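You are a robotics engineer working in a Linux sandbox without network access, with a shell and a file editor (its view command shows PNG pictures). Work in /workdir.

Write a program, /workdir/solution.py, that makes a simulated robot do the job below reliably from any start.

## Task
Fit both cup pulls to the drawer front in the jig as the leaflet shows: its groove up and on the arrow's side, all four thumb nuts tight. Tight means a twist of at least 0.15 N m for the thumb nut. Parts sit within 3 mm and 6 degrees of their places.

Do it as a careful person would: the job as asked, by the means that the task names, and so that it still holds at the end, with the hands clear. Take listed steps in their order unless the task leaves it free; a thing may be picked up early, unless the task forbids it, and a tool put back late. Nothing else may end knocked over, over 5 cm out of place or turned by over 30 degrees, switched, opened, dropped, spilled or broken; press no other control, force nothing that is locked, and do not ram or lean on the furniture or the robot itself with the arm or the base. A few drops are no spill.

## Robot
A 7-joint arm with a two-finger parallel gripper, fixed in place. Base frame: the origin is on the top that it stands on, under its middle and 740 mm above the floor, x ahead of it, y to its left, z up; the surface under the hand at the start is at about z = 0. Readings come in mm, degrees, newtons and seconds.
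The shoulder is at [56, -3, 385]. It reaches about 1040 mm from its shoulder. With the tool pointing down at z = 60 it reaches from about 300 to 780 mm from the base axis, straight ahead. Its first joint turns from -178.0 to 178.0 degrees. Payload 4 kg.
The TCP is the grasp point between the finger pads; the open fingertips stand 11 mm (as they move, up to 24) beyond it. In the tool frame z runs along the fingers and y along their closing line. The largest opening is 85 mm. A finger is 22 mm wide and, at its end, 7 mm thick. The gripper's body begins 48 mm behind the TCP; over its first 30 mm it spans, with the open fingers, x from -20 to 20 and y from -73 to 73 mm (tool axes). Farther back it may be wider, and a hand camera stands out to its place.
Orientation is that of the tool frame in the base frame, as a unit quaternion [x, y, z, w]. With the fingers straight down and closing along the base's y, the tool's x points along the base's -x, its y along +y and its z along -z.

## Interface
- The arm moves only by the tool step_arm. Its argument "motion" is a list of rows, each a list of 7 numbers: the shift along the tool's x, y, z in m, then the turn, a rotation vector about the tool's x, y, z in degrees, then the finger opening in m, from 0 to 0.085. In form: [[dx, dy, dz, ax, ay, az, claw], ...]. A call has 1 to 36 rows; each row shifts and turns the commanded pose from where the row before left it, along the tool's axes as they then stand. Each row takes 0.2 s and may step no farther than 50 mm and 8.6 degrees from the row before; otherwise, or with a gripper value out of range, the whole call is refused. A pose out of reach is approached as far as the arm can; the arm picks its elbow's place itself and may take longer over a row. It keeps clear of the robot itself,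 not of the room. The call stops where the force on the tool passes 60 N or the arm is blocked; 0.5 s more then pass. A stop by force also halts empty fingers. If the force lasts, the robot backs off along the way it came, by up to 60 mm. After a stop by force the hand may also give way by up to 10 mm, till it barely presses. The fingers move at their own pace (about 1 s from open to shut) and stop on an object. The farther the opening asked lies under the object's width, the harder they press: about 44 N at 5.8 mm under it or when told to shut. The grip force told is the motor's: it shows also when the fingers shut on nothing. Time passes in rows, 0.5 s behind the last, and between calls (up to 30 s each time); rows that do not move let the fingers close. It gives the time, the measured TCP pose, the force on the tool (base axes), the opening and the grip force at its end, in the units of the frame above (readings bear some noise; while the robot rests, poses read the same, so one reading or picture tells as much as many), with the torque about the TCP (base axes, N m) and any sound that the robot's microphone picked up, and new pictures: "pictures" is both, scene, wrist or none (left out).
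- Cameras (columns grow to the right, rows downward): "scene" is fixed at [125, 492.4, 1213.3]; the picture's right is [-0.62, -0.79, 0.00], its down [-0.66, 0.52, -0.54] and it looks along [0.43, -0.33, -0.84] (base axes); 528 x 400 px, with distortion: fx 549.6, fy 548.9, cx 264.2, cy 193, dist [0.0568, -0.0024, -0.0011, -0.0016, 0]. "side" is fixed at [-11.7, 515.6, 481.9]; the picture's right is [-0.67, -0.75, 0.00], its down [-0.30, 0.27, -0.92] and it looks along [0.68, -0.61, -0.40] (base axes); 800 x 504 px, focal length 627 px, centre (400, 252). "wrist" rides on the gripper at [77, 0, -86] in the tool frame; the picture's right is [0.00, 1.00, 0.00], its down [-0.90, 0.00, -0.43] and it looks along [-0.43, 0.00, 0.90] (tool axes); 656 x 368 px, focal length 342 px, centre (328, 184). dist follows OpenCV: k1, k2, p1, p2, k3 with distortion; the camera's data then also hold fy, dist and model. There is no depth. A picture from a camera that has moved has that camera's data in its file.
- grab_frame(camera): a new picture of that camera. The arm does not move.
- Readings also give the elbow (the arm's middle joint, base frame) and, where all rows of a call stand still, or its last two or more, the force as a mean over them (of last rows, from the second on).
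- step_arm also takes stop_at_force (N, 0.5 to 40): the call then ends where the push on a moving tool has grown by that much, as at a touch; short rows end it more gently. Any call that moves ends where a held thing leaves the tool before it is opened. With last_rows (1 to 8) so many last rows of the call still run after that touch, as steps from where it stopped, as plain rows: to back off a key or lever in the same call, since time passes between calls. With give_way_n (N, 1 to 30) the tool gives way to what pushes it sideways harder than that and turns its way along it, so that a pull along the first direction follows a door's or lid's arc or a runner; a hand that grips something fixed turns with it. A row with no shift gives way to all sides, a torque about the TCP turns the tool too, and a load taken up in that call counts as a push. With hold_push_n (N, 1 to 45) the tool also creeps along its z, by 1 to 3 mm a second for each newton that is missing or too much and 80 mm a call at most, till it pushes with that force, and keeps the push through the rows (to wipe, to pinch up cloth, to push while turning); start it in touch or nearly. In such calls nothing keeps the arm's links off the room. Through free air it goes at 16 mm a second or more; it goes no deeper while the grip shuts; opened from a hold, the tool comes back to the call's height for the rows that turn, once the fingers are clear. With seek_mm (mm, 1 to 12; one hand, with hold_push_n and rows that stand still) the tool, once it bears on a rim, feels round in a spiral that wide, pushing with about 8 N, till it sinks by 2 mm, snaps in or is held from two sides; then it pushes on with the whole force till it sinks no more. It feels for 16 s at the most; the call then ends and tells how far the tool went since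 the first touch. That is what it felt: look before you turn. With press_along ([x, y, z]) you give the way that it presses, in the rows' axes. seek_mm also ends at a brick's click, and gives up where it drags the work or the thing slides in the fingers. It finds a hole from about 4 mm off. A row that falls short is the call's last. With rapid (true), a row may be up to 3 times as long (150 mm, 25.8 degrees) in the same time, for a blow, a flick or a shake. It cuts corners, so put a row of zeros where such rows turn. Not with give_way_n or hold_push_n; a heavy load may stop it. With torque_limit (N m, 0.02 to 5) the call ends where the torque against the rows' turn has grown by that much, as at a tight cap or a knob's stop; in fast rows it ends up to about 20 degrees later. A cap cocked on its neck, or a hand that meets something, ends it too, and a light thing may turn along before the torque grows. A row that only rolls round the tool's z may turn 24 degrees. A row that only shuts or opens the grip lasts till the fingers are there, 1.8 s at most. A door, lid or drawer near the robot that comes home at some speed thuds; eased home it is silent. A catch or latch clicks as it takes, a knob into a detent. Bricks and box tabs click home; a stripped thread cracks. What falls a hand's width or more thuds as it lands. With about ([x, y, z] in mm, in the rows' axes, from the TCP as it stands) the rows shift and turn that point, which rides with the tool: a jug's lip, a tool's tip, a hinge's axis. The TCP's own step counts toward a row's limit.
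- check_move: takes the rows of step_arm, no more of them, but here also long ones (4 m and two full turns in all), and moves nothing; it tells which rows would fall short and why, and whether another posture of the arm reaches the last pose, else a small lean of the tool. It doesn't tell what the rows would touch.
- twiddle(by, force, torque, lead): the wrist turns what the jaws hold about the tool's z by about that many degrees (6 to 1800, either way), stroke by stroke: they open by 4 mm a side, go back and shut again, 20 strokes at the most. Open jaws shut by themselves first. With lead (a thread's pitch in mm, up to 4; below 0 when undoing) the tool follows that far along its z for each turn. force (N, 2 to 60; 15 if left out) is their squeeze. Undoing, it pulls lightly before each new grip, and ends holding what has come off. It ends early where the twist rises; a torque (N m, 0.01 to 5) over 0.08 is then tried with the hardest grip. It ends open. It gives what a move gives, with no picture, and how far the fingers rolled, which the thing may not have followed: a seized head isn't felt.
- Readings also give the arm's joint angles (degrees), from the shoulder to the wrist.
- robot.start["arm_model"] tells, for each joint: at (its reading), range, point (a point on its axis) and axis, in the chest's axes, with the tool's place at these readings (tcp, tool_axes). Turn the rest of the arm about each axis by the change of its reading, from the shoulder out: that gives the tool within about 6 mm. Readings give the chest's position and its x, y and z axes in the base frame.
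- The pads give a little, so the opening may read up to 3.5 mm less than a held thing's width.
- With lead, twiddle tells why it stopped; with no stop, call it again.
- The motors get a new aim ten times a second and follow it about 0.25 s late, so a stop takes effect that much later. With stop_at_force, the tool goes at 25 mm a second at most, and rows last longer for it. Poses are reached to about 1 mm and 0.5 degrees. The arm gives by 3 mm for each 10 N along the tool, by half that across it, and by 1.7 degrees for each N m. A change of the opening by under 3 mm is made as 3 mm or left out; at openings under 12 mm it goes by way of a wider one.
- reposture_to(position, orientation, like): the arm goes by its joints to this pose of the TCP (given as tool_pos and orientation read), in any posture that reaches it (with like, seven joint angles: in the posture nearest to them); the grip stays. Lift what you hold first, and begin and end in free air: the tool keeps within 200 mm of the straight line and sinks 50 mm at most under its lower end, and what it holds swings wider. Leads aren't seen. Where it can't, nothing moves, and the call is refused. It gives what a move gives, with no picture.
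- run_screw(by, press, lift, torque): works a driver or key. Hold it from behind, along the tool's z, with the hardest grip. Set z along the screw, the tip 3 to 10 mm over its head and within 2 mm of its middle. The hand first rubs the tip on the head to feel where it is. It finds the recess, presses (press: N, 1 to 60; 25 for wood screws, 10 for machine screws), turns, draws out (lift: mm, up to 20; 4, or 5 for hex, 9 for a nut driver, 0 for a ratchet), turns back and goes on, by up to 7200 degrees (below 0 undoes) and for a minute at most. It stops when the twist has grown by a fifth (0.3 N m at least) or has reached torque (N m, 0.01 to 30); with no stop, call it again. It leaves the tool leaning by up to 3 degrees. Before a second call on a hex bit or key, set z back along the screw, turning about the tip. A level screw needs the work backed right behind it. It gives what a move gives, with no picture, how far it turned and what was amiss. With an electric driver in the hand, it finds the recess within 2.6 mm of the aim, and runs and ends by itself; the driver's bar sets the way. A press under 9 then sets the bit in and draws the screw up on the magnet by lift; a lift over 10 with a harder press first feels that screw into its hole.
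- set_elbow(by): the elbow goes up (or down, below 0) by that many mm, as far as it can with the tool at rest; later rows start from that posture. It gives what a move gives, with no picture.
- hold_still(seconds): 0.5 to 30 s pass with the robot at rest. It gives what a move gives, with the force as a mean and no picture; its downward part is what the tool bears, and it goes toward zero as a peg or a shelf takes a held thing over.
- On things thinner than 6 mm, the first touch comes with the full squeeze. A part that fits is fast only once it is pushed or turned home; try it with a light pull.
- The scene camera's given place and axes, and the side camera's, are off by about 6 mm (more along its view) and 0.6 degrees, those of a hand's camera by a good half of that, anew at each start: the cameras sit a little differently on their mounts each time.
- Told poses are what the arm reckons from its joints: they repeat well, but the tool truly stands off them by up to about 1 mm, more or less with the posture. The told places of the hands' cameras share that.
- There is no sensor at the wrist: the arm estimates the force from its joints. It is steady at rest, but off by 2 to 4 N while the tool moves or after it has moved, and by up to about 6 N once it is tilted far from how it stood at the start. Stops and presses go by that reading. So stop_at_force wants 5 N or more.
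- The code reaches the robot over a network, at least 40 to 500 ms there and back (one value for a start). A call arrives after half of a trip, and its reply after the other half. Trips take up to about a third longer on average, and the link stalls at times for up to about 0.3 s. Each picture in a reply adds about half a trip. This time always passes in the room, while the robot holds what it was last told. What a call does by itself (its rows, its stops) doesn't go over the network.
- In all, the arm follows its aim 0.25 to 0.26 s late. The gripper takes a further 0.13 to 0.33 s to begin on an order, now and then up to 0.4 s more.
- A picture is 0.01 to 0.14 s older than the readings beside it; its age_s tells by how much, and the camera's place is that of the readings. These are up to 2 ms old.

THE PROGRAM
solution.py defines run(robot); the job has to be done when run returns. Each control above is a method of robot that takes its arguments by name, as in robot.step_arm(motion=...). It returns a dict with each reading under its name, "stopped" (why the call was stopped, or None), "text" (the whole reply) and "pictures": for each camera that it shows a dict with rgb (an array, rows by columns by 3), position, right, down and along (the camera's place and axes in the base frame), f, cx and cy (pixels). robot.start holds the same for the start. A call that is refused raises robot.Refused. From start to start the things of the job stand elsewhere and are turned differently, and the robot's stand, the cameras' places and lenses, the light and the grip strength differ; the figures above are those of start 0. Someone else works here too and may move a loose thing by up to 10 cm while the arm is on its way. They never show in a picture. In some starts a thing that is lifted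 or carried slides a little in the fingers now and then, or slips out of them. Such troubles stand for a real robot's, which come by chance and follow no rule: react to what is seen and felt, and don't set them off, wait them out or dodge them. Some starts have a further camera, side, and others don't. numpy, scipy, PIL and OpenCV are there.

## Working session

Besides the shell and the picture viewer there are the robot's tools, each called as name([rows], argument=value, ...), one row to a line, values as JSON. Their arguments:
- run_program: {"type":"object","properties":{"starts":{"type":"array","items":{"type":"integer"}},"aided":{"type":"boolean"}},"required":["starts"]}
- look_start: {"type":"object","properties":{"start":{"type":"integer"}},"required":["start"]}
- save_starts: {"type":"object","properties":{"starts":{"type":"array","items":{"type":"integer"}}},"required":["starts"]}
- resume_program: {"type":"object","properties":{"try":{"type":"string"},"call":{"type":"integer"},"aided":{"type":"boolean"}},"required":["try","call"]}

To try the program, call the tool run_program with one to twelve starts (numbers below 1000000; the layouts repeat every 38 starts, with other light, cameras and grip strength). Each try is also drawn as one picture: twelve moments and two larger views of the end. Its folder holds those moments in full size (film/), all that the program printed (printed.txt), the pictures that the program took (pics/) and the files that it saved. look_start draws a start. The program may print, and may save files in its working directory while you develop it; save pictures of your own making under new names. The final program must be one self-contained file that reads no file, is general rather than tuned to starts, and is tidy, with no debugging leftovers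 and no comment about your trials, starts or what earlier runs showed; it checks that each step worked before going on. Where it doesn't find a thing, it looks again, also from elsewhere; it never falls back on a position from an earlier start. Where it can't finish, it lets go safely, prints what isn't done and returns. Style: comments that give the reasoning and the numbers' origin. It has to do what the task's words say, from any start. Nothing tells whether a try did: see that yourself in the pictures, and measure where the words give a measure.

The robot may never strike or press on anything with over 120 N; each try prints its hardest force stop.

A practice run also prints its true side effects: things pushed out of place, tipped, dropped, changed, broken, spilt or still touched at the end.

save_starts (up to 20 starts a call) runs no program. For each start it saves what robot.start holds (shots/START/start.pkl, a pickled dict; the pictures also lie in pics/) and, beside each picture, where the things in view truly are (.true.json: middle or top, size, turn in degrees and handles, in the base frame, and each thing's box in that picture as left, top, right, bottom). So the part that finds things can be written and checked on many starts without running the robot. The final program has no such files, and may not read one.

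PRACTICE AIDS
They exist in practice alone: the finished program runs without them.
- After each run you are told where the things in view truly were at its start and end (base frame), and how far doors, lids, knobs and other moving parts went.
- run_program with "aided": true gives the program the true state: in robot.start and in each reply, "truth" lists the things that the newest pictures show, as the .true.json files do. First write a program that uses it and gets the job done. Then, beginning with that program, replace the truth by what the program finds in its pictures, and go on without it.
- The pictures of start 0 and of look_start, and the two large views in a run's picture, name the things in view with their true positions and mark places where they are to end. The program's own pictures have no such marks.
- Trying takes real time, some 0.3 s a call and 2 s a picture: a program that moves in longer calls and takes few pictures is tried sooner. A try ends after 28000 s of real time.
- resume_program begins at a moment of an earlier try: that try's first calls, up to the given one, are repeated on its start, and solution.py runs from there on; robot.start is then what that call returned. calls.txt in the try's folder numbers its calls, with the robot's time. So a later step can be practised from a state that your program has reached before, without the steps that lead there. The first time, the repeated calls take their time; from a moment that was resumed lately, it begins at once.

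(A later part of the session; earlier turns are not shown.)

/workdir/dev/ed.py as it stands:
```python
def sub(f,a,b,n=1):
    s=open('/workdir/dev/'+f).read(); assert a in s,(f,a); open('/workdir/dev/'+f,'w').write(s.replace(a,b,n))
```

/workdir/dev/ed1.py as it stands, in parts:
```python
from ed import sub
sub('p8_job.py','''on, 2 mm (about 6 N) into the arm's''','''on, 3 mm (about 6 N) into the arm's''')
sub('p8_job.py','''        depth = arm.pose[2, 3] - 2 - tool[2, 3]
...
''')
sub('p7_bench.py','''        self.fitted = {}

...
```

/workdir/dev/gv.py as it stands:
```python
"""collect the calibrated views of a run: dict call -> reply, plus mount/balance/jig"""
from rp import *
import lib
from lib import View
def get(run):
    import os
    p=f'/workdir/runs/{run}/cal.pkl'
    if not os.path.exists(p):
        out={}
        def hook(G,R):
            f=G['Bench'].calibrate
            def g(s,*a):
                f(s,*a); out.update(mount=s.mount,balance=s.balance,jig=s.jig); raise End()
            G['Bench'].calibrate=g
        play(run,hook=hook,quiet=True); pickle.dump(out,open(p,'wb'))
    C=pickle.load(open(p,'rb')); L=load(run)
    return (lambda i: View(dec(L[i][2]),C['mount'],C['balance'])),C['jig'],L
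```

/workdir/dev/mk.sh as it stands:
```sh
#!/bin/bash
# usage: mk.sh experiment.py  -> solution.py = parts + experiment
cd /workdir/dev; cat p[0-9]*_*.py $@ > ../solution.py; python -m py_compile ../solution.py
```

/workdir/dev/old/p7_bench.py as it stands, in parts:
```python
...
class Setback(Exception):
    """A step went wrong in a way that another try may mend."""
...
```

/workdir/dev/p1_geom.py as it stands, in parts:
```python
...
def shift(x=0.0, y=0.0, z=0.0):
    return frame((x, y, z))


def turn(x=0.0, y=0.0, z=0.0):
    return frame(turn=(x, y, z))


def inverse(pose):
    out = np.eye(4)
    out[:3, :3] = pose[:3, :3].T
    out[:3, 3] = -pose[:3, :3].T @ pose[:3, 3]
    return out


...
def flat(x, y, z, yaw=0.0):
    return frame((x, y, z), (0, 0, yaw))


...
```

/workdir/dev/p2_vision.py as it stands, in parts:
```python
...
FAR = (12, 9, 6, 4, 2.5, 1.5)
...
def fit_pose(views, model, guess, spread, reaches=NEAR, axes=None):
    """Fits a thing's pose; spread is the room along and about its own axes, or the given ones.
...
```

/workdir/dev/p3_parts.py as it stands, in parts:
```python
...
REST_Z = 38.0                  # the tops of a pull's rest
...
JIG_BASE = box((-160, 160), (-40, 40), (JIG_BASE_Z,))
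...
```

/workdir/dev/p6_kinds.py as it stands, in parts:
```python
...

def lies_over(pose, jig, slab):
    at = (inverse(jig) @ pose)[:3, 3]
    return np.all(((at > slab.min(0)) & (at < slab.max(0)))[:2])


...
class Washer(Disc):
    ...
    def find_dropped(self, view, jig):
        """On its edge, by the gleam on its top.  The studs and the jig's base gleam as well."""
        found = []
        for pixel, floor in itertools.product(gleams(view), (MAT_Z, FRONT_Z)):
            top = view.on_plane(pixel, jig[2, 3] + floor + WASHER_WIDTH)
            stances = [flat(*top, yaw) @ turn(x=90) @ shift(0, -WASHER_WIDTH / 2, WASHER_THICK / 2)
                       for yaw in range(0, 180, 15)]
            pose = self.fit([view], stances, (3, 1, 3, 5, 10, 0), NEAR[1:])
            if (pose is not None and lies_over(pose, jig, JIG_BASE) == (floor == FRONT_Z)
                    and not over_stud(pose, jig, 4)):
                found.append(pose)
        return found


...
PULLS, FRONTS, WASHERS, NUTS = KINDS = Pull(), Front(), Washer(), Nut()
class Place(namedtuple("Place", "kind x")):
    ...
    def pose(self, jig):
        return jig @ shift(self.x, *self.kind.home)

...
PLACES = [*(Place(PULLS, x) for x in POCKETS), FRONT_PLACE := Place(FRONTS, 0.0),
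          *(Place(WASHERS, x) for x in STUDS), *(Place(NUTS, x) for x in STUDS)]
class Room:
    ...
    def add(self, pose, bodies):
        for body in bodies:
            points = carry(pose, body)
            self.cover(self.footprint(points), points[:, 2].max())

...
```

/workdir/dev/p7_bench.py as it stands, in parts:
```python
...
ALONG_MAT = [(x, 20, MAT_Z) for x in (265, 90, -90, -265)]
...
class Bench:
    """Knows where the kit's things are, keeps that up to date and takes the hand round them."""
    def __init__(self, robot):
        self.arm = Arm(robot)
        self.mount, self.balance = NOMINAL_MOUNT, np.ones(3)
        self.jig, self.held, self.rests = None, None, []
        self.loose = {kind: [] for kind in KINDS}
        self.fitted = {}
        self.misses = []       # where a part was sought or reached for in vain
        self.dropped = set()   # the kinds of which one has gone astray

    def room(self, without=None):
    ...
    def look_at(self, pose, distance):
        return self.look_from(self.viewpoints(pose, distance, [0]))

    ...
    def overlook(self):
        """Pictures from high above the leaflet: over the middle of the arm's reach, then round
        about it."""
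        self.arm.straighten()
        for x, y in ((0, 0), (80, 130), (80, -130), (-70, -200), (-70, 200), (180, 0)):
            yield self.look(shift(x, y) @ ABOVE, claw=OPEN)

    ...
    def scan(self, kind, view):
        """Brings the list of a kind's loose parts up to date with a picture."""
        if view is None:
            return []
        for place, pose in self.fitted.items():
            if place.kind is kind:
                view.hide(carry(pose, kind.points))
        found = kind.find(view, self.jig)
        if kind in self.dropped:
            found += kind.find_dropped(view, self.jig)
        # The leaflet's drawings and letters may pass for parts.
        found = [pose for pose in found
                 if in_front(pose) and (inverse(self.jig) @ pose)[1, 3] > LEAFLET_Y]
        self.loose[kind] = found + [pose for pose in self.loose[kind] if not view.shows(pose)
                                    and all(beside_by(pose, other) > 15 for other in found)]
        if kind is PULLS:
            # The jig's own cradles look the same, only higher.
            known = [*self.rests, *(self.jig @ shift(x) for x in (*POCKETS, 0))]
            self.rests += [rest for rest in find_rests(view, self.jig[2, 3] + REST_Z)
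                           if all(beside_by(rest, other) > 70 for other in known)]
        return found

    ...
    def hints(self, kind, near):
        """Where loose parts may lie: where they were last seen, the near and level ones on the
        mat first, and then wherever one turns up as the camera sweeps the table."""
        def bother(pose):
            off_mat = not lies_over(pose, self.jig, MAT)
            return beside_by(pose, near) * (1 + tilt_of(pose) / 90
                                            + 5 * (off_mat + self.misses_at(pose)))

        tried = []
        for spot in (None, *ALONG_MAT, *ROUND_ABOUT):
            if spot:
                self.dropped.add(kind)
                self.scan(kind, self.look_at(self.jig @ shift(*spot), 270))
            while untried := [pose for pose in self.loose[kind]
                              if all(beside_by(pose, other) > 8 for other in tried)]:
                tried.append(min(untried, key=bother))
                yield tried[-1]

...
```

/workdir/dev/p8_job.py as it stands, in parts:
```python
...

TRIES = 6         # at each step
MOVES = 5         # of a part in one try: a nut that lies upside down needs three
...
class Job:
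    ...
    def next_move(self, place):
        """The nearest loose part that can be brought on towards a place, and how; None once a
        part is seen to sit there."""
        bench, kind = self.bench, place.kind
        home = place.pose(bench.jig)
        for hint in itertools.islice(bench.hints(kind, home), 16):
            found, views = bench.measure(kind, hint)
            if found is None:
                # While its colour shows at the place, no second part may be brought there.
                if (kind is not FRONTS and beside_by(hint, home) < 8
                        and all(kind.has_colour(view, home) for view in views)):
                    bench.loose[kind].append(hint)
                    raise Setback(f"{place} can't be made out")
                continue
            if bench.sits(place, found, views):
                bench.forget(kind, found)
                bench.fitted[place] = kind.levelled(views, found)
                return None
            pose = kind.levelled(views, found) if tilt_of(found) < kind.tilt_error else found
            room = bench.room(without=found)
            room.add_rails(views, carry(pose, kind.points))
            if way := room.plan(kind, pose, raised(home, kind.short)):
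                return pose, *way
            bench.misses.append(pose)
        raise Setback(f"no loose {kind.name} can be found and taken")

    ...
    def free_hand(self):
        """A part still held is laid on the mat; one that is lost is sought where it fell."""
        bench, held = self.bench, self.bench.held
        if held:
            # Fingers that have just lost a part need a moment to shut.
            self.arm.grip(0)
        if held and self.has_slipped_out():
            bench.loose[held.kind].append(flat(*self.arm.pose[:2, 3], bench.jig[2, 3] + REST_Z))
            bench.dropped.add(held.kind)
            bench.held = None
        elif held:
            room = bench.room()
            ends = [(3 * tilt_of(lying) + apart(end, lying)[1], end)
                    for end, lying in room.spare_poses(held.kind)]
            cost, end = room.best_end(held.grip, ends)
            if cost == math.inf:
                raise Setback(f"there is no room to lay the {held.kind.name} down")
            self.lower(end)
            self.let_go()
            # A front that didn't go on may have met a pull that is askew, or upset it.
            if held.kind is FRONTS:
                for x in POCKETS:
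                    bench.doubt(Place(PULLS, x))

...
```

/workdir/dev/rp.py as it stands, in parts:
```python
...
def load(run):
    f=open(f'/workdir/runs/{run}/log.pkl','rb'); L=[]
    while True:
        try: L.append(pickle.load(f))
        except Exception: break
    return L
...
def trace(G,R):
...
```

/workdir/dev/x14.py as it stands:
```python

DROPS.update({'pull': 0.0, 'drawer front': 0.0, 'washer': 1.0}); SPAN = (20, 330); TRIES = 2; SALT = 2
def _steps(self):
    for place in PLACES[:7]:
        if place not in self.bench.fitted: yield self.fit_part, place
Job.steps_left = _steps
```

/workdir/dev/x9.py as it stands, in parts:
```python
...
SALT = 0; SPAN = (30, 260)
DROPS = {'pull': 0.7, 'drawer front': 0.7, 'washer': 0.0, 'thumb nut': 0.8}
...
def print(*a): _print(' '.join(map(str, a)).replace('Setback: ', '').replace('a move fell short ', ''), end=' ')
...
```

run_program(starts=[3,5,7,8,9,10,11,12], aided=true)

```text
start 3: the program ran to its end; ended at 424 s after 127 calls; force stops 0; side effects: none; picture: runs/044_start3/film.png
truly, at the start (base frame, mm): drawer front middle [600.0, -43.0, 27.0], turned -180.0 degrees; copper cup pull middle [865.0, 10.0, 41.0], turned -180.0 degrees; copper cup pull middle [865.0, 125.0, 41.0], turned -180.0 degrees; thick washer middle [365.0, -10.0, 19.0], turned -180.0 degrees; thick washer middle [305.0, -10.0, 19.0], turned -180.0 degrees; thick washer middle [365.0, 45.0, 19.0], turned -180.0 degrees; thick washer middle [305.0, 45.0, 19.0], turned -180.0 degrees; thumb nut middle [365.0, 115.0, 16.0], turned 180.0 degrees; thumb nut middle [305.0, 115.0, 16.0], turned 180.0 degrees; thumb nut middle [365.0, 175.0, 16.0], turned 180.0 degrees; thumb nut middle [305.0, 175.0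, 16.0], turned 180.0 degrees
truly, at the end (base frame, mm): drawer front middle [600.0, 60.0, 63.0], turned -180.0 degrees; copper cup pull middle [676.0, 60.0, 57.0], turned -180.0 degrees; copper cup pull middle [526.0, 60.0, 57.0], turned 180.0 degrees; thick washer middle [708.0, 55.0, 72.0], turned -176.0 degrees; thick washer middle [305.0, -10.0, 19.0], turned -180.0 degrees; thick washer middle [642.0, 2.0, 11.0], turned 170.0 degrees; thick washer middle [305.0, 45.0, 19.0], turned -180.0 degrees; thumb nut middle [365.0, 115.0, 16.0], turned -180.0 degrees; thumb nut middle [305.0, 115.0, 16.0], turned -180.0 degrees; thumb nut middle [365.0, 175.0, 16.0], turned -180.0 degrees; thumb nut middle [305.0, 175.0, 16.0], turned -180.0 degrees; pull jig middle [600.0, 60.0, 32.0], turned -180.0 degrees; drawer project board middle [600.0, 80.0, 19.0], turned -180.0 degrees; drawer leaflet middle [518.0, -259.0, 133.0], turned -162.0 degrees
(DROP sher). (DROP sher). the washer isn't seen where it was. Stopped: 2 tries have failed. Not done: 3 x washer to fit, 4 x thumb nut to fit, 4 x thumb nut to tighten.

start 5: the program ran to its end; ended at 657 s after 205 calls; force stops 0; side effects: none; picture: runs/044_start5/film.png
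truly, at the start (base frame, mm): drawer front middle [650.0, -143.0, 27.0], turned -180.0 degrees; copper cup pull middle [915.0, -90.0, 41.0], turned -180.0 degrees; copper cup pull middle [915.0, 25.0, 41.0], turned -180.0 degrees; thick washer middle [415.0, -110.0, 19.0], turned -180.0 degrees; thick washer middle [355.0, -110.0, 19.0], turned -180.0 degrees; thick washer middle [415.0, -55.0, 19.0], turned -180.0 degrees; thick washer middle [355.0, -55.0, 19.0], turned -180.0 degrees; thumb nut middle [415.0, 15.0, 16.0], turned 180.0 degrees; thumb nut middle [355.0, 15.0, 16.0], turned 180.0 degrees; thumb nut middle [402.0, 65.0, 16.0], turned 88.0 degrees; thumb nut middle [345.0, 59.0, 16.0], turned 58.0 degrees; pull jig middle [650.0, -40.0, 32.0], turned -180.0 degrees; drawer project board middle [650.0, -20.0, 19.0], turned -180.0 degrees
truly, at the end (base frame, mm): drawer front middle [650.0, -39.0, 63.0], turned -180.0 degrees; copper cup pull middle [725.0, -40.0, 57.0], turned -180.0 degrees; copper cup pull middle [576.0, -40.0, 57.0], turned 180.0 degrees; thick washer middle [692.0, -46.0, 72.0], turned -85.0 degrees; thick washer middle [544.0, -46.0, 72.0], turned 115.0 degrees; thick washer middle [757.0, -45.0, 72.0], turned -173.0 degrees; thick washer middle [608.0, -47.0, 72.0], turned -81.0 degrees; thumb nut middle [415.0, 15.0, 16.0], turned -180.0 degrees; thumb nut middle [355.0, 15.0, 16.0], turned -180.0 degrees; thumb nut middle [402.0, 65.0, 16.0], turned 88.0 degrees; thumb nut middle [345.0, 59.0, 16.0], turned 58.0 degrees; pull jig middle [650.0, -40.0, 32.0], turned 180.0 degrees; drawer project board middle [650.0, -20.0, 19.0], turned -180.0 degrees
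(DROP sher). (DROP sher). (DROP sher). (DROP sher). Done.

start 7: the program ran to its end; ended at 186 s after 53 calls; force stops 0; side effects: none; picture: runs/044_start7/film.png
truly, at the start (base frame, mm): drawer front middle [600.0, -143.0, 27.0], turned -180.0 degrees; copper cup pull middle [865.0, -90.0, 41.0], turned -180.0 degrees; copper cup pull middle [865.0, 25.0, 41.0], turned -180.0 degrees; thick washer middle [365.0, -110.0, 19.0], turned -180.0 degrees; thick washer middle [305.0, -110.0, 19.0], turned -180.0 degrees; thick washer middle [365.0, -55.0, 19.0], turned -180.0 degrees; thick washer middle [305.0, -55.0, 19.0], turned -180.0 degrees; thumb nut middle [365.0, 15.0, 16.0], turned 180.0 degrees; thumb nut middle [305.0, 15.0, 16.0], turned 180.0 degrees; thumb nut middle [365.0, 75.0, 16.0], turned 180.0 degrees; thumb nut middle [305.0, 75.0, 16.0], turned 180.0 degrees; drawer leaflet middle [569.0, -350.0, 133.0], turned -175.0 degrees
truly, at the end (base frame, mm): drawer front middle [600.0, -143.0, 27.0], turned -180.0 degrees; copper cup pull middle [676.0, -40.0, 57.0], turned -180.0 degrees; copper cup pull middle [825.0, -40.0, 27.0], turned -180.0 degrees; thick washer middle [365.0, -110.0, 19.0], turned 180.0 degrees; thick washer middle [305.0, -110.0, 19.0], turned 180.0 degrees; thick washer middle [365.0, -55.0, 19.0], turned 180.0 degrees; thick washer middle [305.0, -55.0, 19.0], turned 180.0 degrees; thumb nut middle [365.0, 15.0, 16.0], turned 180.0 degrees; thumb nut middle [305.0, 15.0, 16.0], turned 180.0 degrees; thumb nut middle [365.0, 75.0, 16.0], turned 180.0 degrees; thumb nut middle [305.0, 75.0, 16.0], turned 180.0 degrees; pull jig middle [600.0, -40.0, 32.0], turned -180.0 degrees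; drawer project board middle [600.0, -20.0, 19.0], turned -180.0 degrees; drawer leaflet middle [569.0, -350.0, 133.0], turned -175.0 degrees
(stopped in row 6: the held thing left the tool; the commanded pose is now the measured one). the pull isn't seen where it was. Stopped: 2 tries have failed. Not done: 1 x pull to fit, 1 x drawer front to fit, 4 x washer to fit, 4 x thumb nut to fit, 4 x thumb nut to tighten.

start 8: the program ran to its end; ended at 598 s after 170 calls; force stops 0; side effects: none; picture: runs/044_start8/film.png
truly, at the start (base frame, mm): drawer front middle [650.0, -193.0, 27.0], turned -180.0 degrees; copper cup pull middle [915.0, -140.0, 41.0], turned -180.0 degrees; copper cup pull middle [915.0, -25.0, 41.0], turned -180.0 degrees; thick washer middle [415.0, -160.0, 19.0], turned -180.0 degrees; thick washer middle [355.0, -160.0, 19.0], turned -180.0 degrees; thick washer middle [415.0, -105.0, 19.0], turned -180.0 degrees; thick washer middle [355.0, -105.0, 19.0], turned -180.0 degrees; thumb nut middle [415.0, -35.0, 16.0], turned 180.0 degrees; thumb nut middle [355.0, -35.0, 16.0], turned 180.0 degrees; thumb nut middle [415.0, 25.0, 16.0], turned 180.0 degrees; thumb nut middle [355.0, 25.0, 16.0], turned 180.0 degrees; drawer leaflet middle [634.0, -380.0, 133.0], turned -171.0 degrees
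truly, at the end (base frame, mm): drawer front middle [650.0, -90.0, 63.0], turned 180.0 degrees; copper cup pull middle [725.0, -90.0, 57.0], turned 180.0 degrees; copper cup pull middle [575.0, -90.0, 57.0], turned 180.0 degrees; thick washer middle [581.0, -177.0, 11.0], turned -168.0 degrees; thick washer middle [355.0, -160.0, 19.0], turned 180.0 degrees; thick washer middle [756.0, -96.0, 72.0], turned 98.0 degrees; thick washer middle [355.0, -105.0, 19.0], turned -180.0 degrees; thumb nut middle [415.0, -35.0, 16.0], turned 180.0 degrees; thumb nut middle [355.0, -35.0, 16.0], turned 180.0 degrees; thumb nut middle [415.0, 25.0, 16.0], turned 180.0 degrees; thumb nut middle [355.0, 25.0, 16.0], turned 180.0 degrees; drawer leaflet middle [634.0, -380.0, 133.0], turned -171.0 degrees; pull jig middle [650.0, -90.0, 32.0], turned 180.0 degrees; drawer project board middle [650.0, -70.0, 19.0], turned -180.0 degrees
(DROP sher). the washer isn't seen where it was. (DROP sher). Stopped: 2 tries have failed. Not done: 3 x washer to fit, 4 x thumb nut to fit, 4 x thumb nut to tighten.

start 9: the program ran to its end; ended at 611 s after 203 calls; force stops 0; side effects: none; picture: runs/044_start9/film.png
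truly, at the start (base frame, mm): drawer front middle [650.0, -193.0, 27.0], turned -180.0 degrees; copper cup pull middle [915.0, -140.0, 41.0], turned -180.0 degrees; copper cup pull middle [915.0, -25.0, 41.0], turned -180.0 degrees; thick washer middle [415.0, -160.0, 19.0], turned -180.0 degrees; thick washer middle [355.0, -160.0, 19.0], turned -180.0 degrees; thick washer middle [415.0, -105.0, 19.0], turned -180.0 degrees; thick washer middle [355.0, -105.0, 19.0], turned -180.0 degrees; thumb nut middle [421.0, -21.0, 16.0], turned 13.0 degrees; thumb nut middle [355.0, -35.0, 16.0], turned 180.0 degrees; thumb nut middle [425.0, 31.0, 16.0], turned -87.0 degrees; thumb nut middle [374.0, 30.0, 16.0], turned -53.0 degrees
truly, at the end (base frame, mm): drawer front middle [650.0, -90.0, 63.0], turned -179.0 degrees; copper cup pull middle [725.0, -90.0, 57.0], turned 180.0 degrees; copper cup pull middle [575.0, -91.0, 57.0], turned -180.0 degrees; thick washer middle [757.0, -97.0, 72.0], turned -168.0 degrees; thick washer middle [543.0, -97.0, 72.0], turned -83.0 degrees; thick washer middle [692.0, -96.0, 72.0], turned -88.0 degrees; thick washer middle [606.0, -97.0, 72.0], turned -128.0 degrees; thumb nut middle [421.0, -21.0, 16.0], turned 13.0 degrees; thumb nut middle [355.0, -35.0, 16.0], turned -180.0 degrees; thumb nut middle [425.0, 31.0, 16.0], turned -86.0 degrees; thumb nut middle [374.0, 30.0, 16.0], turned -52.0 degrees; pull jig middle [650.0, -90.0, 32.0], turned -180.0 degrees; drawer project board middle [650.0, -70.0, 19.0], turned -180.0 degrees
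(DROP sher). (DROP sher). (DROP sher). (DROP sher). Done.

start 10: the program ran to its end; ended at 770 s after 231 calls; force stops 0; side effects: none; picture: runs/044_start10/film.png
truly, at the start (base frame, mm): drawer front middle [600.0, -193.0, 27.0], turned -180.0 degrees; copper cup pull middle [865.0, -140.0, 41.0], turned -180.0 degrees; copper cup pull middle [865.0, -25.0, 41.0], turned -180.0 degrees; thick washer middle [365.0, -160.0, 19.0], turned -180.0 degrees; thick washer middle [305.0, -160.0, 19.0], turned -180.0 degrees; thick washer middle [365.0, -105.0, 19.0], turned -180.0 degrees; thick washer middle [305.0, -105.0, 19.0], turned -180.0 degrees; thumb nut middle [382.0, -18.0, 16.0], turned 133.0 degrees; thumb nut middle [305.0, -35.0, 16.0], turned 180.0 degrees; thumb nut middle [365.0, 25.0, 16.0], turned 180.0 degrees; thumb nut middle [305.0, 25.0, 16.0], turned 180.0 degrees
truly, at the end (base frame, mm): drawer front middle [600.0, -89.0, 63.0], turned 180.0 degrees; copper cup pull middle [676.0, -90.0, 57.0], turned 180.0 degrees; copper cup pull middle [524.0, -89.0, 57.0], turned 180.0 degrees; thick washer middle [643.0, -96.0, 72.0], turned -40.0 degrees; thick washer middle [492.0, -95.0, 72.0], turned -172.0 degrees; thick washer middle [708.0, -96.0, 72.0], turned 122.0 degrees; thick washer middle [557.0, -95.0, 72.0], turned -128.0 degrees; thumb nut middle [382.0, -18.0, 16.0], turned 133.0 degrees; thumb nut middle [305.0, -35.0, 16.0], turned 180.0 degrees; thumb nut middle [365.0, 25.0, 16.0], turned 180.0 degrees; thumb nut middle [305.0, 25.0, 16.0], turned 180.0 degrees; pull jig middle [600.0, -90.0, 32.0], turned 180.0 degrees; drawer project board middle [600.0, -70.0, 19.0], turned -180.0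 degrees
(DROP sher). (DROP sher). (DROP sher). (DROP sher). Done.

start 11: the program ran to its end; ended at 413 s after 123 calls; force stops 0; side effects: none; picture: runs/044_start11/film.png
truly, at the start (base frame, mm): drawer front middle [650.0, -193.0, 27.0], turned -180.0 degrees; copper cup pull middle [915.0, -140.0, 41.0], turned -180.0 degrees; copper cup pull middle [915.0, -25.0, 41.0], turned -180.0 degrees; thick washer middle [415.0, -160.0, 19.0], turned -180.0 degrees; thick washer middle [355.0, -160.0, 19.0], turned -180.0 degrees; thick washer middle [415.0, -105.0, 19.0], turned -180.0 degrees; thick washer middle [355.0, -105.0, 19.0], turned -180.0 degrees; thumb nut middle [428.0, -44.0, 16.0], turned -107.0 degrees; thumb nut middle [355.0, -35.0, 16.0], turned 180.0 degrees; thumb nut middle [415.0, 25.0, 16.0], turned 180.0 degrees; thumb nut middle [367.0, 29.0, 16.0], turned -78.0 degrees; drawer leaflet middle [695.0, -416.0, 133.0], turned -163.0 degrees
truly, at the end (base frame, mm): drawer front middle [652.0, -90.0, 63.0], turned -180.0 degrees; copper cup pull middle [726.0, -90.0, 57.0], turned 180.0 degrees; copper cup pull middle [576.0, -90.0, 57.0], turned 180.0 degrees; thick washer middle [757.0, -97.0, 72.0], turned 164.0 degrees; thick washer middle [355.0, -160.0, 19.0], turned -180.0 degrees; thick washer middle [553.0, -143.0, 11.0], turned -170.0 degrees; thick washer middle [584.0, -145.0, 11.0], turned 177.0 degrees; thumb nut middle [428.0, -44.0, 16.0], turned -107.0 degrees; thumb nut middle [355.0, -35.0, 16.0], turned 180.0 degrees; thumb nut middle [415.0, 25.0, 16.0], turned 180.0 degrees; thumb nut middle [367.0, 29.0, 16.0], turned -78.0 degrees; pull jig middle [650.0, -90.0, 32.0],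 turned 180.0 degrees; drawer project board middle [650.0, -70.0, 19.0], turned -180.0 degrees; drawer leaflet middle [695.0, -416.0, 133.0], turned -163.0 degrees
(DROP sher). the fingers didn't close on the washer as meant. (DROP sher). Stopped: 2 tries have failed. Not done: 3 x washer to fit, 4 x thumb nut to fit, 4 x thumb nut to tighten.

start 12: the program ran to its end; ended at 1519 s after 333 calls; force stops 0; side effects: none; picture: runs/044_start12/film.png
truly, at the start (base frame, mm): drawer front middle [600.0, -143.0, 27.0], turned -180.0 degrees; copper cup pull middle [865.0, -90.0, 41.0], turned -180.0 degrees; copper cup pull middle [865.0, 25.0, 41.0], turned -180.0 degrees; thick washer middle [365.0, -110.0, 19.0], turned -180.0 degrees; thick washer middle [305.0, -110.0, 19.0], turned -180.0 degrees; thick washer middle [365.0, -55.0, 19.0], turned -180.0 degrees; thick washer middle [305.0, -55.0, 19.0], turned -180.0 degrees; thumb nut middle [355.0, 33.0, 16.0], turned -133.0 degrees; thumb nut middle [305.0, 15.0, 16.0], turned 180.0 degrees; thumb nut middle [365.0, 75.0, 16.0], turned 180.0 degrees; thumb nut middle [288.0, 73.0, 16.0], turned -34.0 degrees; pull jig middle [600.0, -40.0, 32.0], turned -180.0 degrees; drawer project board middle [600.0, -20.0, 19.0], turned -180.0 degrees
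truly, at the end (base frame, mm): drawer front middle [600.0, -40.0, 63.0], turned -180.0 degrees; copper cup pull middle [675.0, -40.0, 57.0], turned -180.0 degrees; copper cup pull middle [526.0, -40.0, 57.0], turned -180.0 degrees; thick washer middle [707.0, -45.0, 72.0], turned 180.0 degrees; thick washer middle [558.0, -46.0, 72.0], turned -156.0 degrees; thick washer middle [497.0, -67.0, 27.0], turned -180.0 degrees; thick washer middle [644.0, -47.0, 72.0], turned -157.0 degrees; thumb nut middle [355.0, 33.0, 16.0], turned -133.0 degrees; thumb nut middle [305.0, 15.0, 16.0], turned -180.0 degrees; thumb nut middle [365.0, 75.0, 16.0], turned -180.0 degrees; thumb nut middle [288.0, 73.0, 16.0], turned -34.0 degrees
(DROP sher). (DROP sher). (DROP sher). no loose washer can be found and taken. no loose washer can be found and taken. Stopped: 2 tries have failed. Not done: 1 x washer to fit, 4 x thumb nut to fit, 4 x thumb nut to tighten.
```

```bash
cd /workdir; for s in 3 7; do echo --$s; tail -7 runs/044_start$s/trace.txt | cut -c1-130; done; for s in 8 11 12 10; do echo --$s; sed -n '/front.*true.* 63 /,$p' runs/044_start$s/trace.txt | grep -v "seat\| in (\|sits True\|jig (" | cut -c1-130 | tail -24; done
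```

```text
--3
#111  took lean 0 roll 5 w 18.0 cost 120
#115 SETBACK a move fell short (DROP sher)
#118 jig (599.9 60.3 0.2|0.1 -0.0 -0.0)
#122 measure washer None hint (644.4 54.8 38.2|0.0 0.0 0.0)
#124 measure washer (641.8 2.4 12.1|0.0 0.4 1.1) true 642 2 11 y170 t0
#125 SETBACK the washer isn't seen where it was
#125 SETBACK 2 tries have failed
--7
#41 SETBACK a move fell short (stopped in row 6: the held thing left the tool
#44 jig (600.3 -40.2 -0.0|-0.1 -0.0 0.0)
#48 measure pull None hint (768.0 -27.2 38.0|0.0 0.0 0.0)
#50 measure pull (825.4 -38.3 26.3|0.4 -0.6 109.7) true 825 -40 27 y-180 t113
#50  plan ('park', '(0.0 112.0 31.5|0.0 0.0 48.0)')
#51 SETBACK the pull isn't seen where it was
#51 SETBACK 2 tries have failed
--8
#99 measure washer (663.6 -163.8 12.2|-0.0 -1.3 0.7) true 663 -164 11 y18 t0
#103  took lean 0 roll 61 w 17.9 cost 15
#115 measure washer (756.5 -96.0 74.3|90.0 -0.8 -0.2) true 756 -96 72 y98 t0
#119 measure washer None hint (612.4 -99.0 79.9|-15.4 -0.2 88.7)
#123 measure washer None hint (658.6 226.7 22.1|0.0 0.0 0.0)
#125 measure washer (688.9 -45.1 30.9|-2.4 -0.1 82.2) true 756 -96 72 y98 t0
#125  plan ('park', '(110.0 112.0 21.3|90.0 0.0 60.0)')
#126 SETBACK the washer isn't seen where it was
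#131 measure washer (713.5 -49.0 19.9|-4.3 -0.2 84.6) true 756 -96 72 y98 t0
#131  plan None
#136 measure washer None hint (713.5 -150.3 18.1|131.6 -0.0 88.6)
#142 measure washer None hint (654.8 204.9 21.8|0.0 -0.0 0.0)
#145 measure washer (679.5 -53.4 6.2|-0.1 0.1 87.8) true 756 -96 72 y98 t0
#145  plan None
#149 measure washer None hint (726.7 -142.2 18.5|140.0 -0.1 88.3)
#152 measure washer (670.2 -54.2 7.3|-5.8 -0.1 83.0) true 756 -96 72 y98 t0
#152  plan None
#154 measure washer (667.5 -49.5 16.3|-4.3 -0.2 85.3) true 756 -96 72 y98 t0
#154  plan None
#158 measure washer None hint (670.5 -148.1 18.3|62.8 -0.0 90.9)
#161 measure washer (415.4 -159.9 20.0|-0.0 -0.6 0.7) true 415 -160 19 y180 t0
#165  took lean 0 roll -9 w 17.1 cost 0
#167 SETBACK a move fell short (DROP sher)
#167 SETBACK 2 tries have failed
--11
#71 measure front (652.7 -89.7 70.8|0.0 0.1 -0.3) true 652 -90 63 y-180 t0
#73 measure washer (415.5 -105.1 19.9|-0.0 -0.3 0.4) true 415 -105 19 y-180 t0
#77  took lean 0 roll -6 w 17.6 cost 0
#79 SETBACK a move fell short (DROP sher)
#85 measure washer (554.3 -143.6 11.7|-0.0 -0.8 1.5) true 554 -144 11 y-170 t0
#85  plan None
#87 measure washer (415.4 -160.1 19.8|-0.0 -0.4 0.6) true 415 -160 19 y-180 t0
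#91  took lean 0 roll -24 w 18.1 cost 0
#102 measure washer (757.4 -96.7 73.4|74.8 -0.3 1.1) true 757 -97 72 y164 t0
#104 measure washer (554.4 -144.0 12.3|-0.0 -0.3 1.1) true 554 -144 11 y-170 t0
#109 SETBACK the fingers didn't close on the washer as meant
#114 measure washer (355.7 -105.1 20.2|-0.0 -0.8 0.6) true 355 -105 19 y180 t0
#118  took lean 0 roll -19 w 18.1 cost 0
#120 SETBACK a move fell short (DROP sher)
#120 SETBACK 2 tries have failed
--12
#266 measure washer None hint (395.0 63.0 18.7|133.8 -0.0 89.4)
#270 measure washer None hint (441.8 -14.7 80.2|90.1 0.0 88.4)
#271 SETBACK no loose washer can be found and taken
#279 measure washer None hint (603.9 260.1 23.2|-0.0 -0.0 -0.0)
#281 measure washer (617.5 -0.5 13.4|-1.6 0.0 88.3) true 644 -47 72 y-157 t0
#281  plan None
#283 measure washer (629.5 -3.1 10.1|1.0 -0.0 81.9) true 644 -47 72 y-157 t0
#283  plan None
#285 measure washer (636.0 2.1 23.7|1.0 -0.1 81.8) true 644 -47 72 y-157 t0
#285  plan None
#287 measure washer (638.3 -2.9 7.7|6.3 0.0 87.8) true 644 -47 72 y-157 t0
#287  plan None
#289 measure washer (651.6 -5.6 4.7|-2.0 0.1 85.7) true 644 -47 72 y-157 t0
#289  plan None
#298 measure washer None hint (489.2 -75.7 20.0|0.0 0.0 0.0)
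#302 measure washer None hint (535.7 -79.5 80.2|0.7 -0.0 90.5)
#307 measure washer None hint (501.9 -49.5 80.5|130.9 0.1 88.6)
#317 measure washer (496.9 -67.3 28.8|-0.0 0.6 -1.3) true 497 -67 27 y-180 t180
#317  plan None
#321 measure washer None hint (488.3 -58.1 20.2|-0.0 0.0 0.0)
#326 measure washer None hint (440.2 -54.7 73.9|-0.0 0.0 0.0)
#330 measure washer None hint (210.8 57.3 74.9|-0.0 -0.0 -0.0)
#331 SETBACK no loose washer can be found and taken
#331 SETBACK 2 tries have failed
--10
#117  took lean 0 roll -19 w 17.5 cost 0
#120 SETBACK a move fell short (DROP sher)
#125 measure washer (649.6 -146.5 12.3|-0.0 -1.2 0.2) true 649 -148 11 y-110 t0
#129  took lean 0 roll 76 w 16.7 cost 15
#142 measure washer (643.5 -94.9 73.9|74.9 -0.5 0.3) true 643 -96 72 y-39 t0
#146 measure washer None hint (368.3 18.7 73.9|-0.0 0.0 0.0)
#148 measure washer (305.4 -104.4 20.6|-0.0 -0.5 0.3) true 305 -105 19 y180 t0
#152  took lean 0 roll -23 w 17.9 cost 0
#155 SETBACK a move fell short (DROP sher)
#161 measure washer (552.1 -126.6 28.1|-0.0 0.2 -0.0) true 552 -128 27 y169 t180
#161  plan ('park', '(110.0 112.0 19.1|-90.0 0.0 30.0)')
#165  took lean 20 roll 65 w 16.3 cost 175
#175 measure washer None hint (482.3 2.2 18.2|111.0 0.0 89.9)
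#179 measure washer None hint (378.4 -18.3 8.0|0.0 -0.0 0.0)
#181 measure washer (712.6 23.3 12.0|-0.0 -1.1 0.9) true 713 22 11 y-110 t180
#185  took lean 0 roll -1 w 16.3 cost 120
#195 measure washer (558.0 -94.0 74.3|75.0 0.9 2.1) true 558 -95 72 y-128 t180
#199 measure washer None hint (382.8 -71.1 75.0|0.0 -0.0 -0.0)
#201 measure washer (305.4 -159.3 20.0|-0.0 -0.4 0.1) true 305 -160 19 y-180 t0
#205  took lean 0 roll -33 w 17.9 cost 0
#207 SETBACK a move fell short (DROP sher)
#213 measure washer (394.6 -166.4 17.5|0.0 2.3 2.2) true 393 -167 16 y179 t41
#217  took lean 0 roll 7 w 16.3 cost 0
#229 measure washer (492.2 -94.3 73.7|-0.0 0.8 -1.4) true 492 -95 72 y-172 t0
```

```bash
cd /workdir/dev; cat > u4.py <<'EOF'
import gv,re,sys
from lib import *
for run in ('044_start8','044_start12','044_start10','044_start9','044_start5','044_start3','044_start11'):
    V,jig,L=gv.get('../runs/'+run)
    for l in open(f'../runs/{run}/trace.txt'):
        m=re.match(r'#(\d+) measure washer \((\S+) (\S+) (\S+)\|(\S+) (\S+) (\S+)\)',l)
        if m and abs(float(m.group(7)))>40:
            i=int(m.group(1)); x,y,z,a,b,c=map(float,m.groups()[1:]); P=flat(x,y,z,a)@turn(y=b)@turn(x=c)
            vs=[V(k) for k in (i-1,i) if L[k][2].get('pictures')]
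            print(run,i,(inverse(jig)@P)[:3,3],c,[('%.2f'%s,int(n)) for _,s,n in [fit_pose(w,washer_edges,P,(.01,)*6,(1.5,)) for w in [vs]+[[v] for v in vs]]],l.split('true')[1].strip())
for run,P,prs in (('043_start3',flat(430,46.7,17.4,6)@turn(x=90),[(106,107),(108,109),(195,196),(197,198),(209,210),(229,230),(231,232)]),('043_start5',flat(698.5,-55.3,79.5,30)@turn(x=-90),[(115,116),(117,118)])):
    V,jig,L=gv.get('../runs/'+run)
    for a,b in prs:
        best=max((fit_pose([V(a),V(b)],washer_edges,q,(3,3,4,5,5,3),FAR[1:]) for q in (P,P@turn(x=180))),key=merit); print(run,a,best[0][:3,3],'%.2f'%best[1],best[2])
EOF
python u4.py
```

```text
044_start8 125 [38.48 44.79 30.69] 82.2 [('0.66', 58), ('0.64', 28), ('0.68', 30)] 756 -96 72 y98 t0
044_start8 131 [63.08 40.9  19.69] 84.6 [('0.64', 56), ('0.64', 28), ('0.64', 28)] 756 -96 72 y98 t0
044_start8 145 [29.09 36.49  5.98] 87.8 [('0.69', 61), ('0.68', 30), ('0.70', 31)] 756 -96 72 y98 t0
044_start8 152 [19.79 35.69  7.08] 83.0 [('0.62', 55), ('0.52', 23), ('0.73', 32)] 756 -96 72 y98 t0
044_start8 154 [17.08 40.38 16.08] 85.3 [('0.62', 55), ('0.68', 30), ('0.57', 25)] 756 -96 72 y98 t0
044_start12 111 [ 9.65 39.74  5.41] 93.8 [('0.60', 53), ('0.61', 27), ('0.59', 26)] 707 -45 72 y180 t0
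044_start12 115 [13.45 38.64  7.92] 100.5 [('0.62', 47), ('0.59', 19), ('0.64', 28)] 707 -45 72 y180 t0
044_start12 118 [30.74 37.23 10.33] 81.4 [('0.69', 61), ('0.66', 29), ('0.73', 32)] 707 -45 72 y180 t0
044_start12 120 [41.34 41.23 13.53] 95.9 [('0.67', 59), ('0.59', 26), ('0.75', 33)] 707 -45 72 y180 t0
044_start12 122 [34.94 39.83 17.33] 83.0 [('0.67', 59), ('0.66', 29), ('0.68', 30)] 707 -45 72 y180 t0
044_start12 124 [41.14 41.03 13.03] 94.6 [('0.65', 57), ('0.64', 28), ('0.66', 29)] 707 -45 72 y180 t0
044_start12 281 [17.54 39.43 12.72] 88.3 [('0.54', 41), ('0.57', 25), ('0.50', 16)] 644 -47 72 y-157 t0
044_start12 283 [29.54 36.83  9.43] 81.9 [('0.77', 68), ('0.82', 36), ('0.73', 32)] 644 -47 72 y-157 t0
044_start12 285 [36.04 42.03 23.03] 81.8 [('0.66', 58), ('0.70', 31), ('0.61', 27)] 644 -47 72 y-157 t0
044_start12 287 [38.35 37.03  7.03] 87.8 [('0.58', 51), ('0.61', 27), ('0.55', 24)] 644 -47 72 y-157 t0
044_start12 289 [51.65 34.33  4.04] 85.7 [('0.67', 59), ('0.64', 28), ('0.70', 31)] 644 -47 72 y-157 t0
043_start3 106 [429.79  49.72  17.52] 0.74 65
043_start3 108 [429.71  49.69  17.94] 0.77 68
043_start3 195 [429.89  46.67  17.34] 0.86 76
043_start3 197 [429.93  46.61  17.05] 0.64 56
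043_start3 209 [429.84  46.58  17.21] 0.83 73
043_start3 229 [430.11  46.72  17.66] 0.84 74
043_start3 231 [429.9   46.58  17.26] 0.77 68
043_start5 115 [698.25 -55.42  79.51] 0.95 72
043_start5 117 [698.53 -55.27  79.17] 0.91 69
```

```bash
cd /workdir/dev; cat > /tmp/e.py <<'EOF'
from ed import sub
sub('p6_kinds.py','''def lies_over(pose, jig, slab):
    at = (inverse(jig) @ pose)[:3, 3]
    return np.all(((at > slab.min(0)) & (at < slab.max(0)))[:2])
''','''def lies_over(pose, jig, slab, margin=0.0):
    at = (inverse(jig) @ pose)[:3, 3]
    return np.all(np.maximum(slab.min(0) - at, at - slab.max(0))[:2] < margin)
''')
sub('p6_kinds.py','''        """On its edge, by the gleam on its top.  The studs and the jig's base gleam as well."""''',
'''        """On its edge, by the gleam on its top.  So do the studs and the jig's lettering."""''')
sub('p6_kinds.py','lies_over(pose, jig, JIG_BASE) ==','lies_over(pose, jig, JIG_BASE, 7) ==')
sub('p6_kinds.py','''        """On its edge, by the gleam on its top.  So do the studs and the jig's lettering."""''',
'''        """On its edge, by its gleaming top.  The studs and the jig's lettering gleam as well."""''')
sub('p7_bench.py','''                self.dropped.add(kind)
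''','')
sub('p7_bench.py','''        self.dropped = set()   # the kinds of which one has gone astray
''','''        self.astray = set()    # the kinds for which a whole search has failed
''')
sub('p7_bench.py','if kind in self.dropped:','if kind in self.astray:')
sub('p8_job.py','''            bench.dropped.add(held.kind)
''','')
sub('p8_job.py','''        raise Setback(f"no loose''','''        bench.astray.add(kind)
        raise Setback(f"no loose''')
sub('p8_job.py','TRIES = 6 ','TRIES = 8 ')
EOF
PYTHONPATH=.:$PYTHONPATH python /tmp/e.py; cat > x15.py <<'EOF'

def _steps(self):
    for place in PLACES[:7]:
        if place not in self.bench.fitted: yield self.fit_part, place
Job.steps_left = _steps
def _fj(self):
    view = next(self.overlook())
    t = [t for t in self.arm.reply['truth'] if 'jig' in t['name']][0]
    self.jig = flat(*t['centre'][:2], 0); return view
Bench.find_jig = _fj
EOF
sed -i 's/TRIES = 2; SALT = 2/TRIES = 5; SALT = 1/; s/(20, 330)/(20, 420)/' x14.py; ./mk.sh x9.py x14.py xl.py; grep -n "" ../runs/043_start3/calls.txt | sed -n '170,176p'
```

```text
170:170 488.9 s step_arm
171:171 493.8 s step_arm
172:172 499.7 s step_arm
173:173 504.4 s step_arm
174:174 510.2 s step_arm
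175:175 517.1 s step_arm
176:176 521.6 s step_arm
```

```bash
cd /workdir/dev; cat > mkres.py <<'EOF'
"""python mkres.py RUN nfitted nlast : writes x15.py, a resume helper with the run's calibration"""
import gv,sys,pickle
run,n,m=sys.argv[1],int(sys.argv[2]),int(sys.argv[3])
gv.get('../runs/'+run); C=pickle.load(open(f'../runs/{run}/cal.pkl','rb'))
open('x15.py','w').write(f'''

def _steps(self):
    for place in PLACES[:{m}]:
        if place not in self.bench.fitted: yield self.fit_part, place
Job.steps_left = _steps
def _survey(self):
    self.mount, self.balance, self.jig = np.array({C['mount'].tolist()}), np.array({C['balance'].tolist()}), np.array({C['jig'].tolist()})
    self.fitted = {{p: p.pose(self.jig) for p in PLACES[:{n}]}}
    self.rests = [self.jig @ shift(265, y, REST_Z) for y in (-50, 65)]
    view = self.look_at(self.jig @ shift(*ALONG_MAT[-1]), 310); self.scan(NUTS, view)
Bench.survey = _survey
''')
EOF
python mkres.py 043_start3 6 7; ./mk.sh x15.py xl.py
```

```text
(no output)
```

resume_program(try="043_start3", call=171, aided=true)

```text
start 3: the program ran to its end; ended at 719 s after 64 calls; force stops 0; side effects: none; picture: runs/045_start3/film.png
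truly, at the start (base frame, mm): drawer front middle [600.0, -43.0, 27.0], turned -180.0 degrees; copper cup pull middle [865.0, 10.0, 41.0], turned -180.0 degrees; copper cup pull middle [865.0, 125.0, 41.0], turned -180.0 degrees; thick washer middle [365.0, -10.0, 19.0], turned -180.0 degrees; thick washer middle [305.0, -10.0, 19.0], turned -180.0 degrees; thick washer middle [365.0, 45.0, 19.0], turned -180.0 degrees; thick washer middle [305.0, 45.0, 19.0], turned -180.0 degrees; thumb nut middle [365.0, 115.0, 16.0], turned 180.0 degrees; thumb nut middle [305.0, 115.0, 16.0], turned 180.0 degrees; thumb nut middle [365.0, 175.0, 16.0], turned 180.0 degrees; thumb nut middle [305.0, 175.0, 16.0], turned 180.0 degrees
truly, at the end (base frame, mm): drawer front middle [601.0, 60.0, 63.0], turned -180.0 degrees; copper cup pull middle [676.0, 60.0, 57.0], turned -180.0 degrees; copper cup pull middle [526.0, 60.0, 57.0], turned -180.0 degrees; thick washer middle [708.0, 54.0, 72.0], turned -174.0 degrees; thick washer middle [558.0, 54.0, 72.0], turned -113.0 degrees; thick washer middle [493.0, 54.0, 72.0], turned -18.0 degrees; thick washer middle [644.0, 54.0, 72.0], turned 177.0 degrees; thumb nut middle [365.0, 115.0, 16.0], turned 180.0 degrees; thumb nut middle [305.0, 115.0, 16.0], turned 180.0 degrees; thumb nut middle [365.0, 175.0, 16.0], turned 180.0 degrees; thumb nut middle [305.0, 175.0, 16.0], turned 180.0 degrees; pull jig middle [600.0, 60.0, 32.0], turned -180.0 degrees; drawer project board middle [600.0, 80.0, 19.0], turned -180.0 degrees
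Setback: no loose washer can be found and taken.
Setback: the washer isn't seen where it was.
Done.
```

```bash
cd /workdir/dev; cat ../runs/045_start3/trace.txt | cut -c1-130; cat > x13.py <<'EOF'

DROPS.update({'pull': 1.0, 'drawer front': 0.0}); SPAN = (20, 330); TRIES = 5; SALT = 3
def _steps(self):
    for place in PLACES[:2]:
        if place not in self.bench.fitted: yield self.fit_part, place
Job.steps_left = _steps
EOF
./mk.sh x9.py x13.py xl.py
```

```text
#1 survey [0, 0, 0, 4] 2
#11 measure washer None hint (426.6 51.9 9.4|-0.0 0.0 -0.0)
#22 measure washer None hint (426.8 40.0 9.1|0.0 -0.0 0.0)
#23 SETBACK no loose washer can be found and taken
#25 jig (600.1 60.5 0.1|0.1 -0.0 0.0)
#27 measure washer (429.8 46.7 17.3|6.6 0.0 90.2) true 430 48 17 y7 t90
#27  plan ('park', '(-110.0 112.0 21.3|45.0 -0.0 60.0)')
#28 SETBACK the washer isn't seen where it was
#31 jig (600.1 60.5 0.1|0.1 -0.0 0.0)
#33 measure washer (430.2 46.8 17.8|6.0 0.0 90.0) true 430 48 17 y7 t90
#33  plan ('park', '(-110.0 112.0 21.3|45.0 -0.0 60.0)')
#37  took lean 0 roll 1 w 2.7 cost 120
#45 measure washer (485.1 176.6 12.2|0.0 -0.7 -0.4) true 485 176 11 y22 t180
#49  took lean 0 roll -8 w 17.7 cost 15
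#52  seat (0.4 -0.1 -0.0|-0.1 0.0 -0.0)
#57  in (0.2 0.0 4.9|89.9 0.1 -0.2)
#62 measure washer (493.2 54.6 74.2|-0.0 -1.3 0.2) true 493 54 72 y-18 t180
#62  sits True (0.1 0.2 0.6|-0.1 -1.3 0.2)
```

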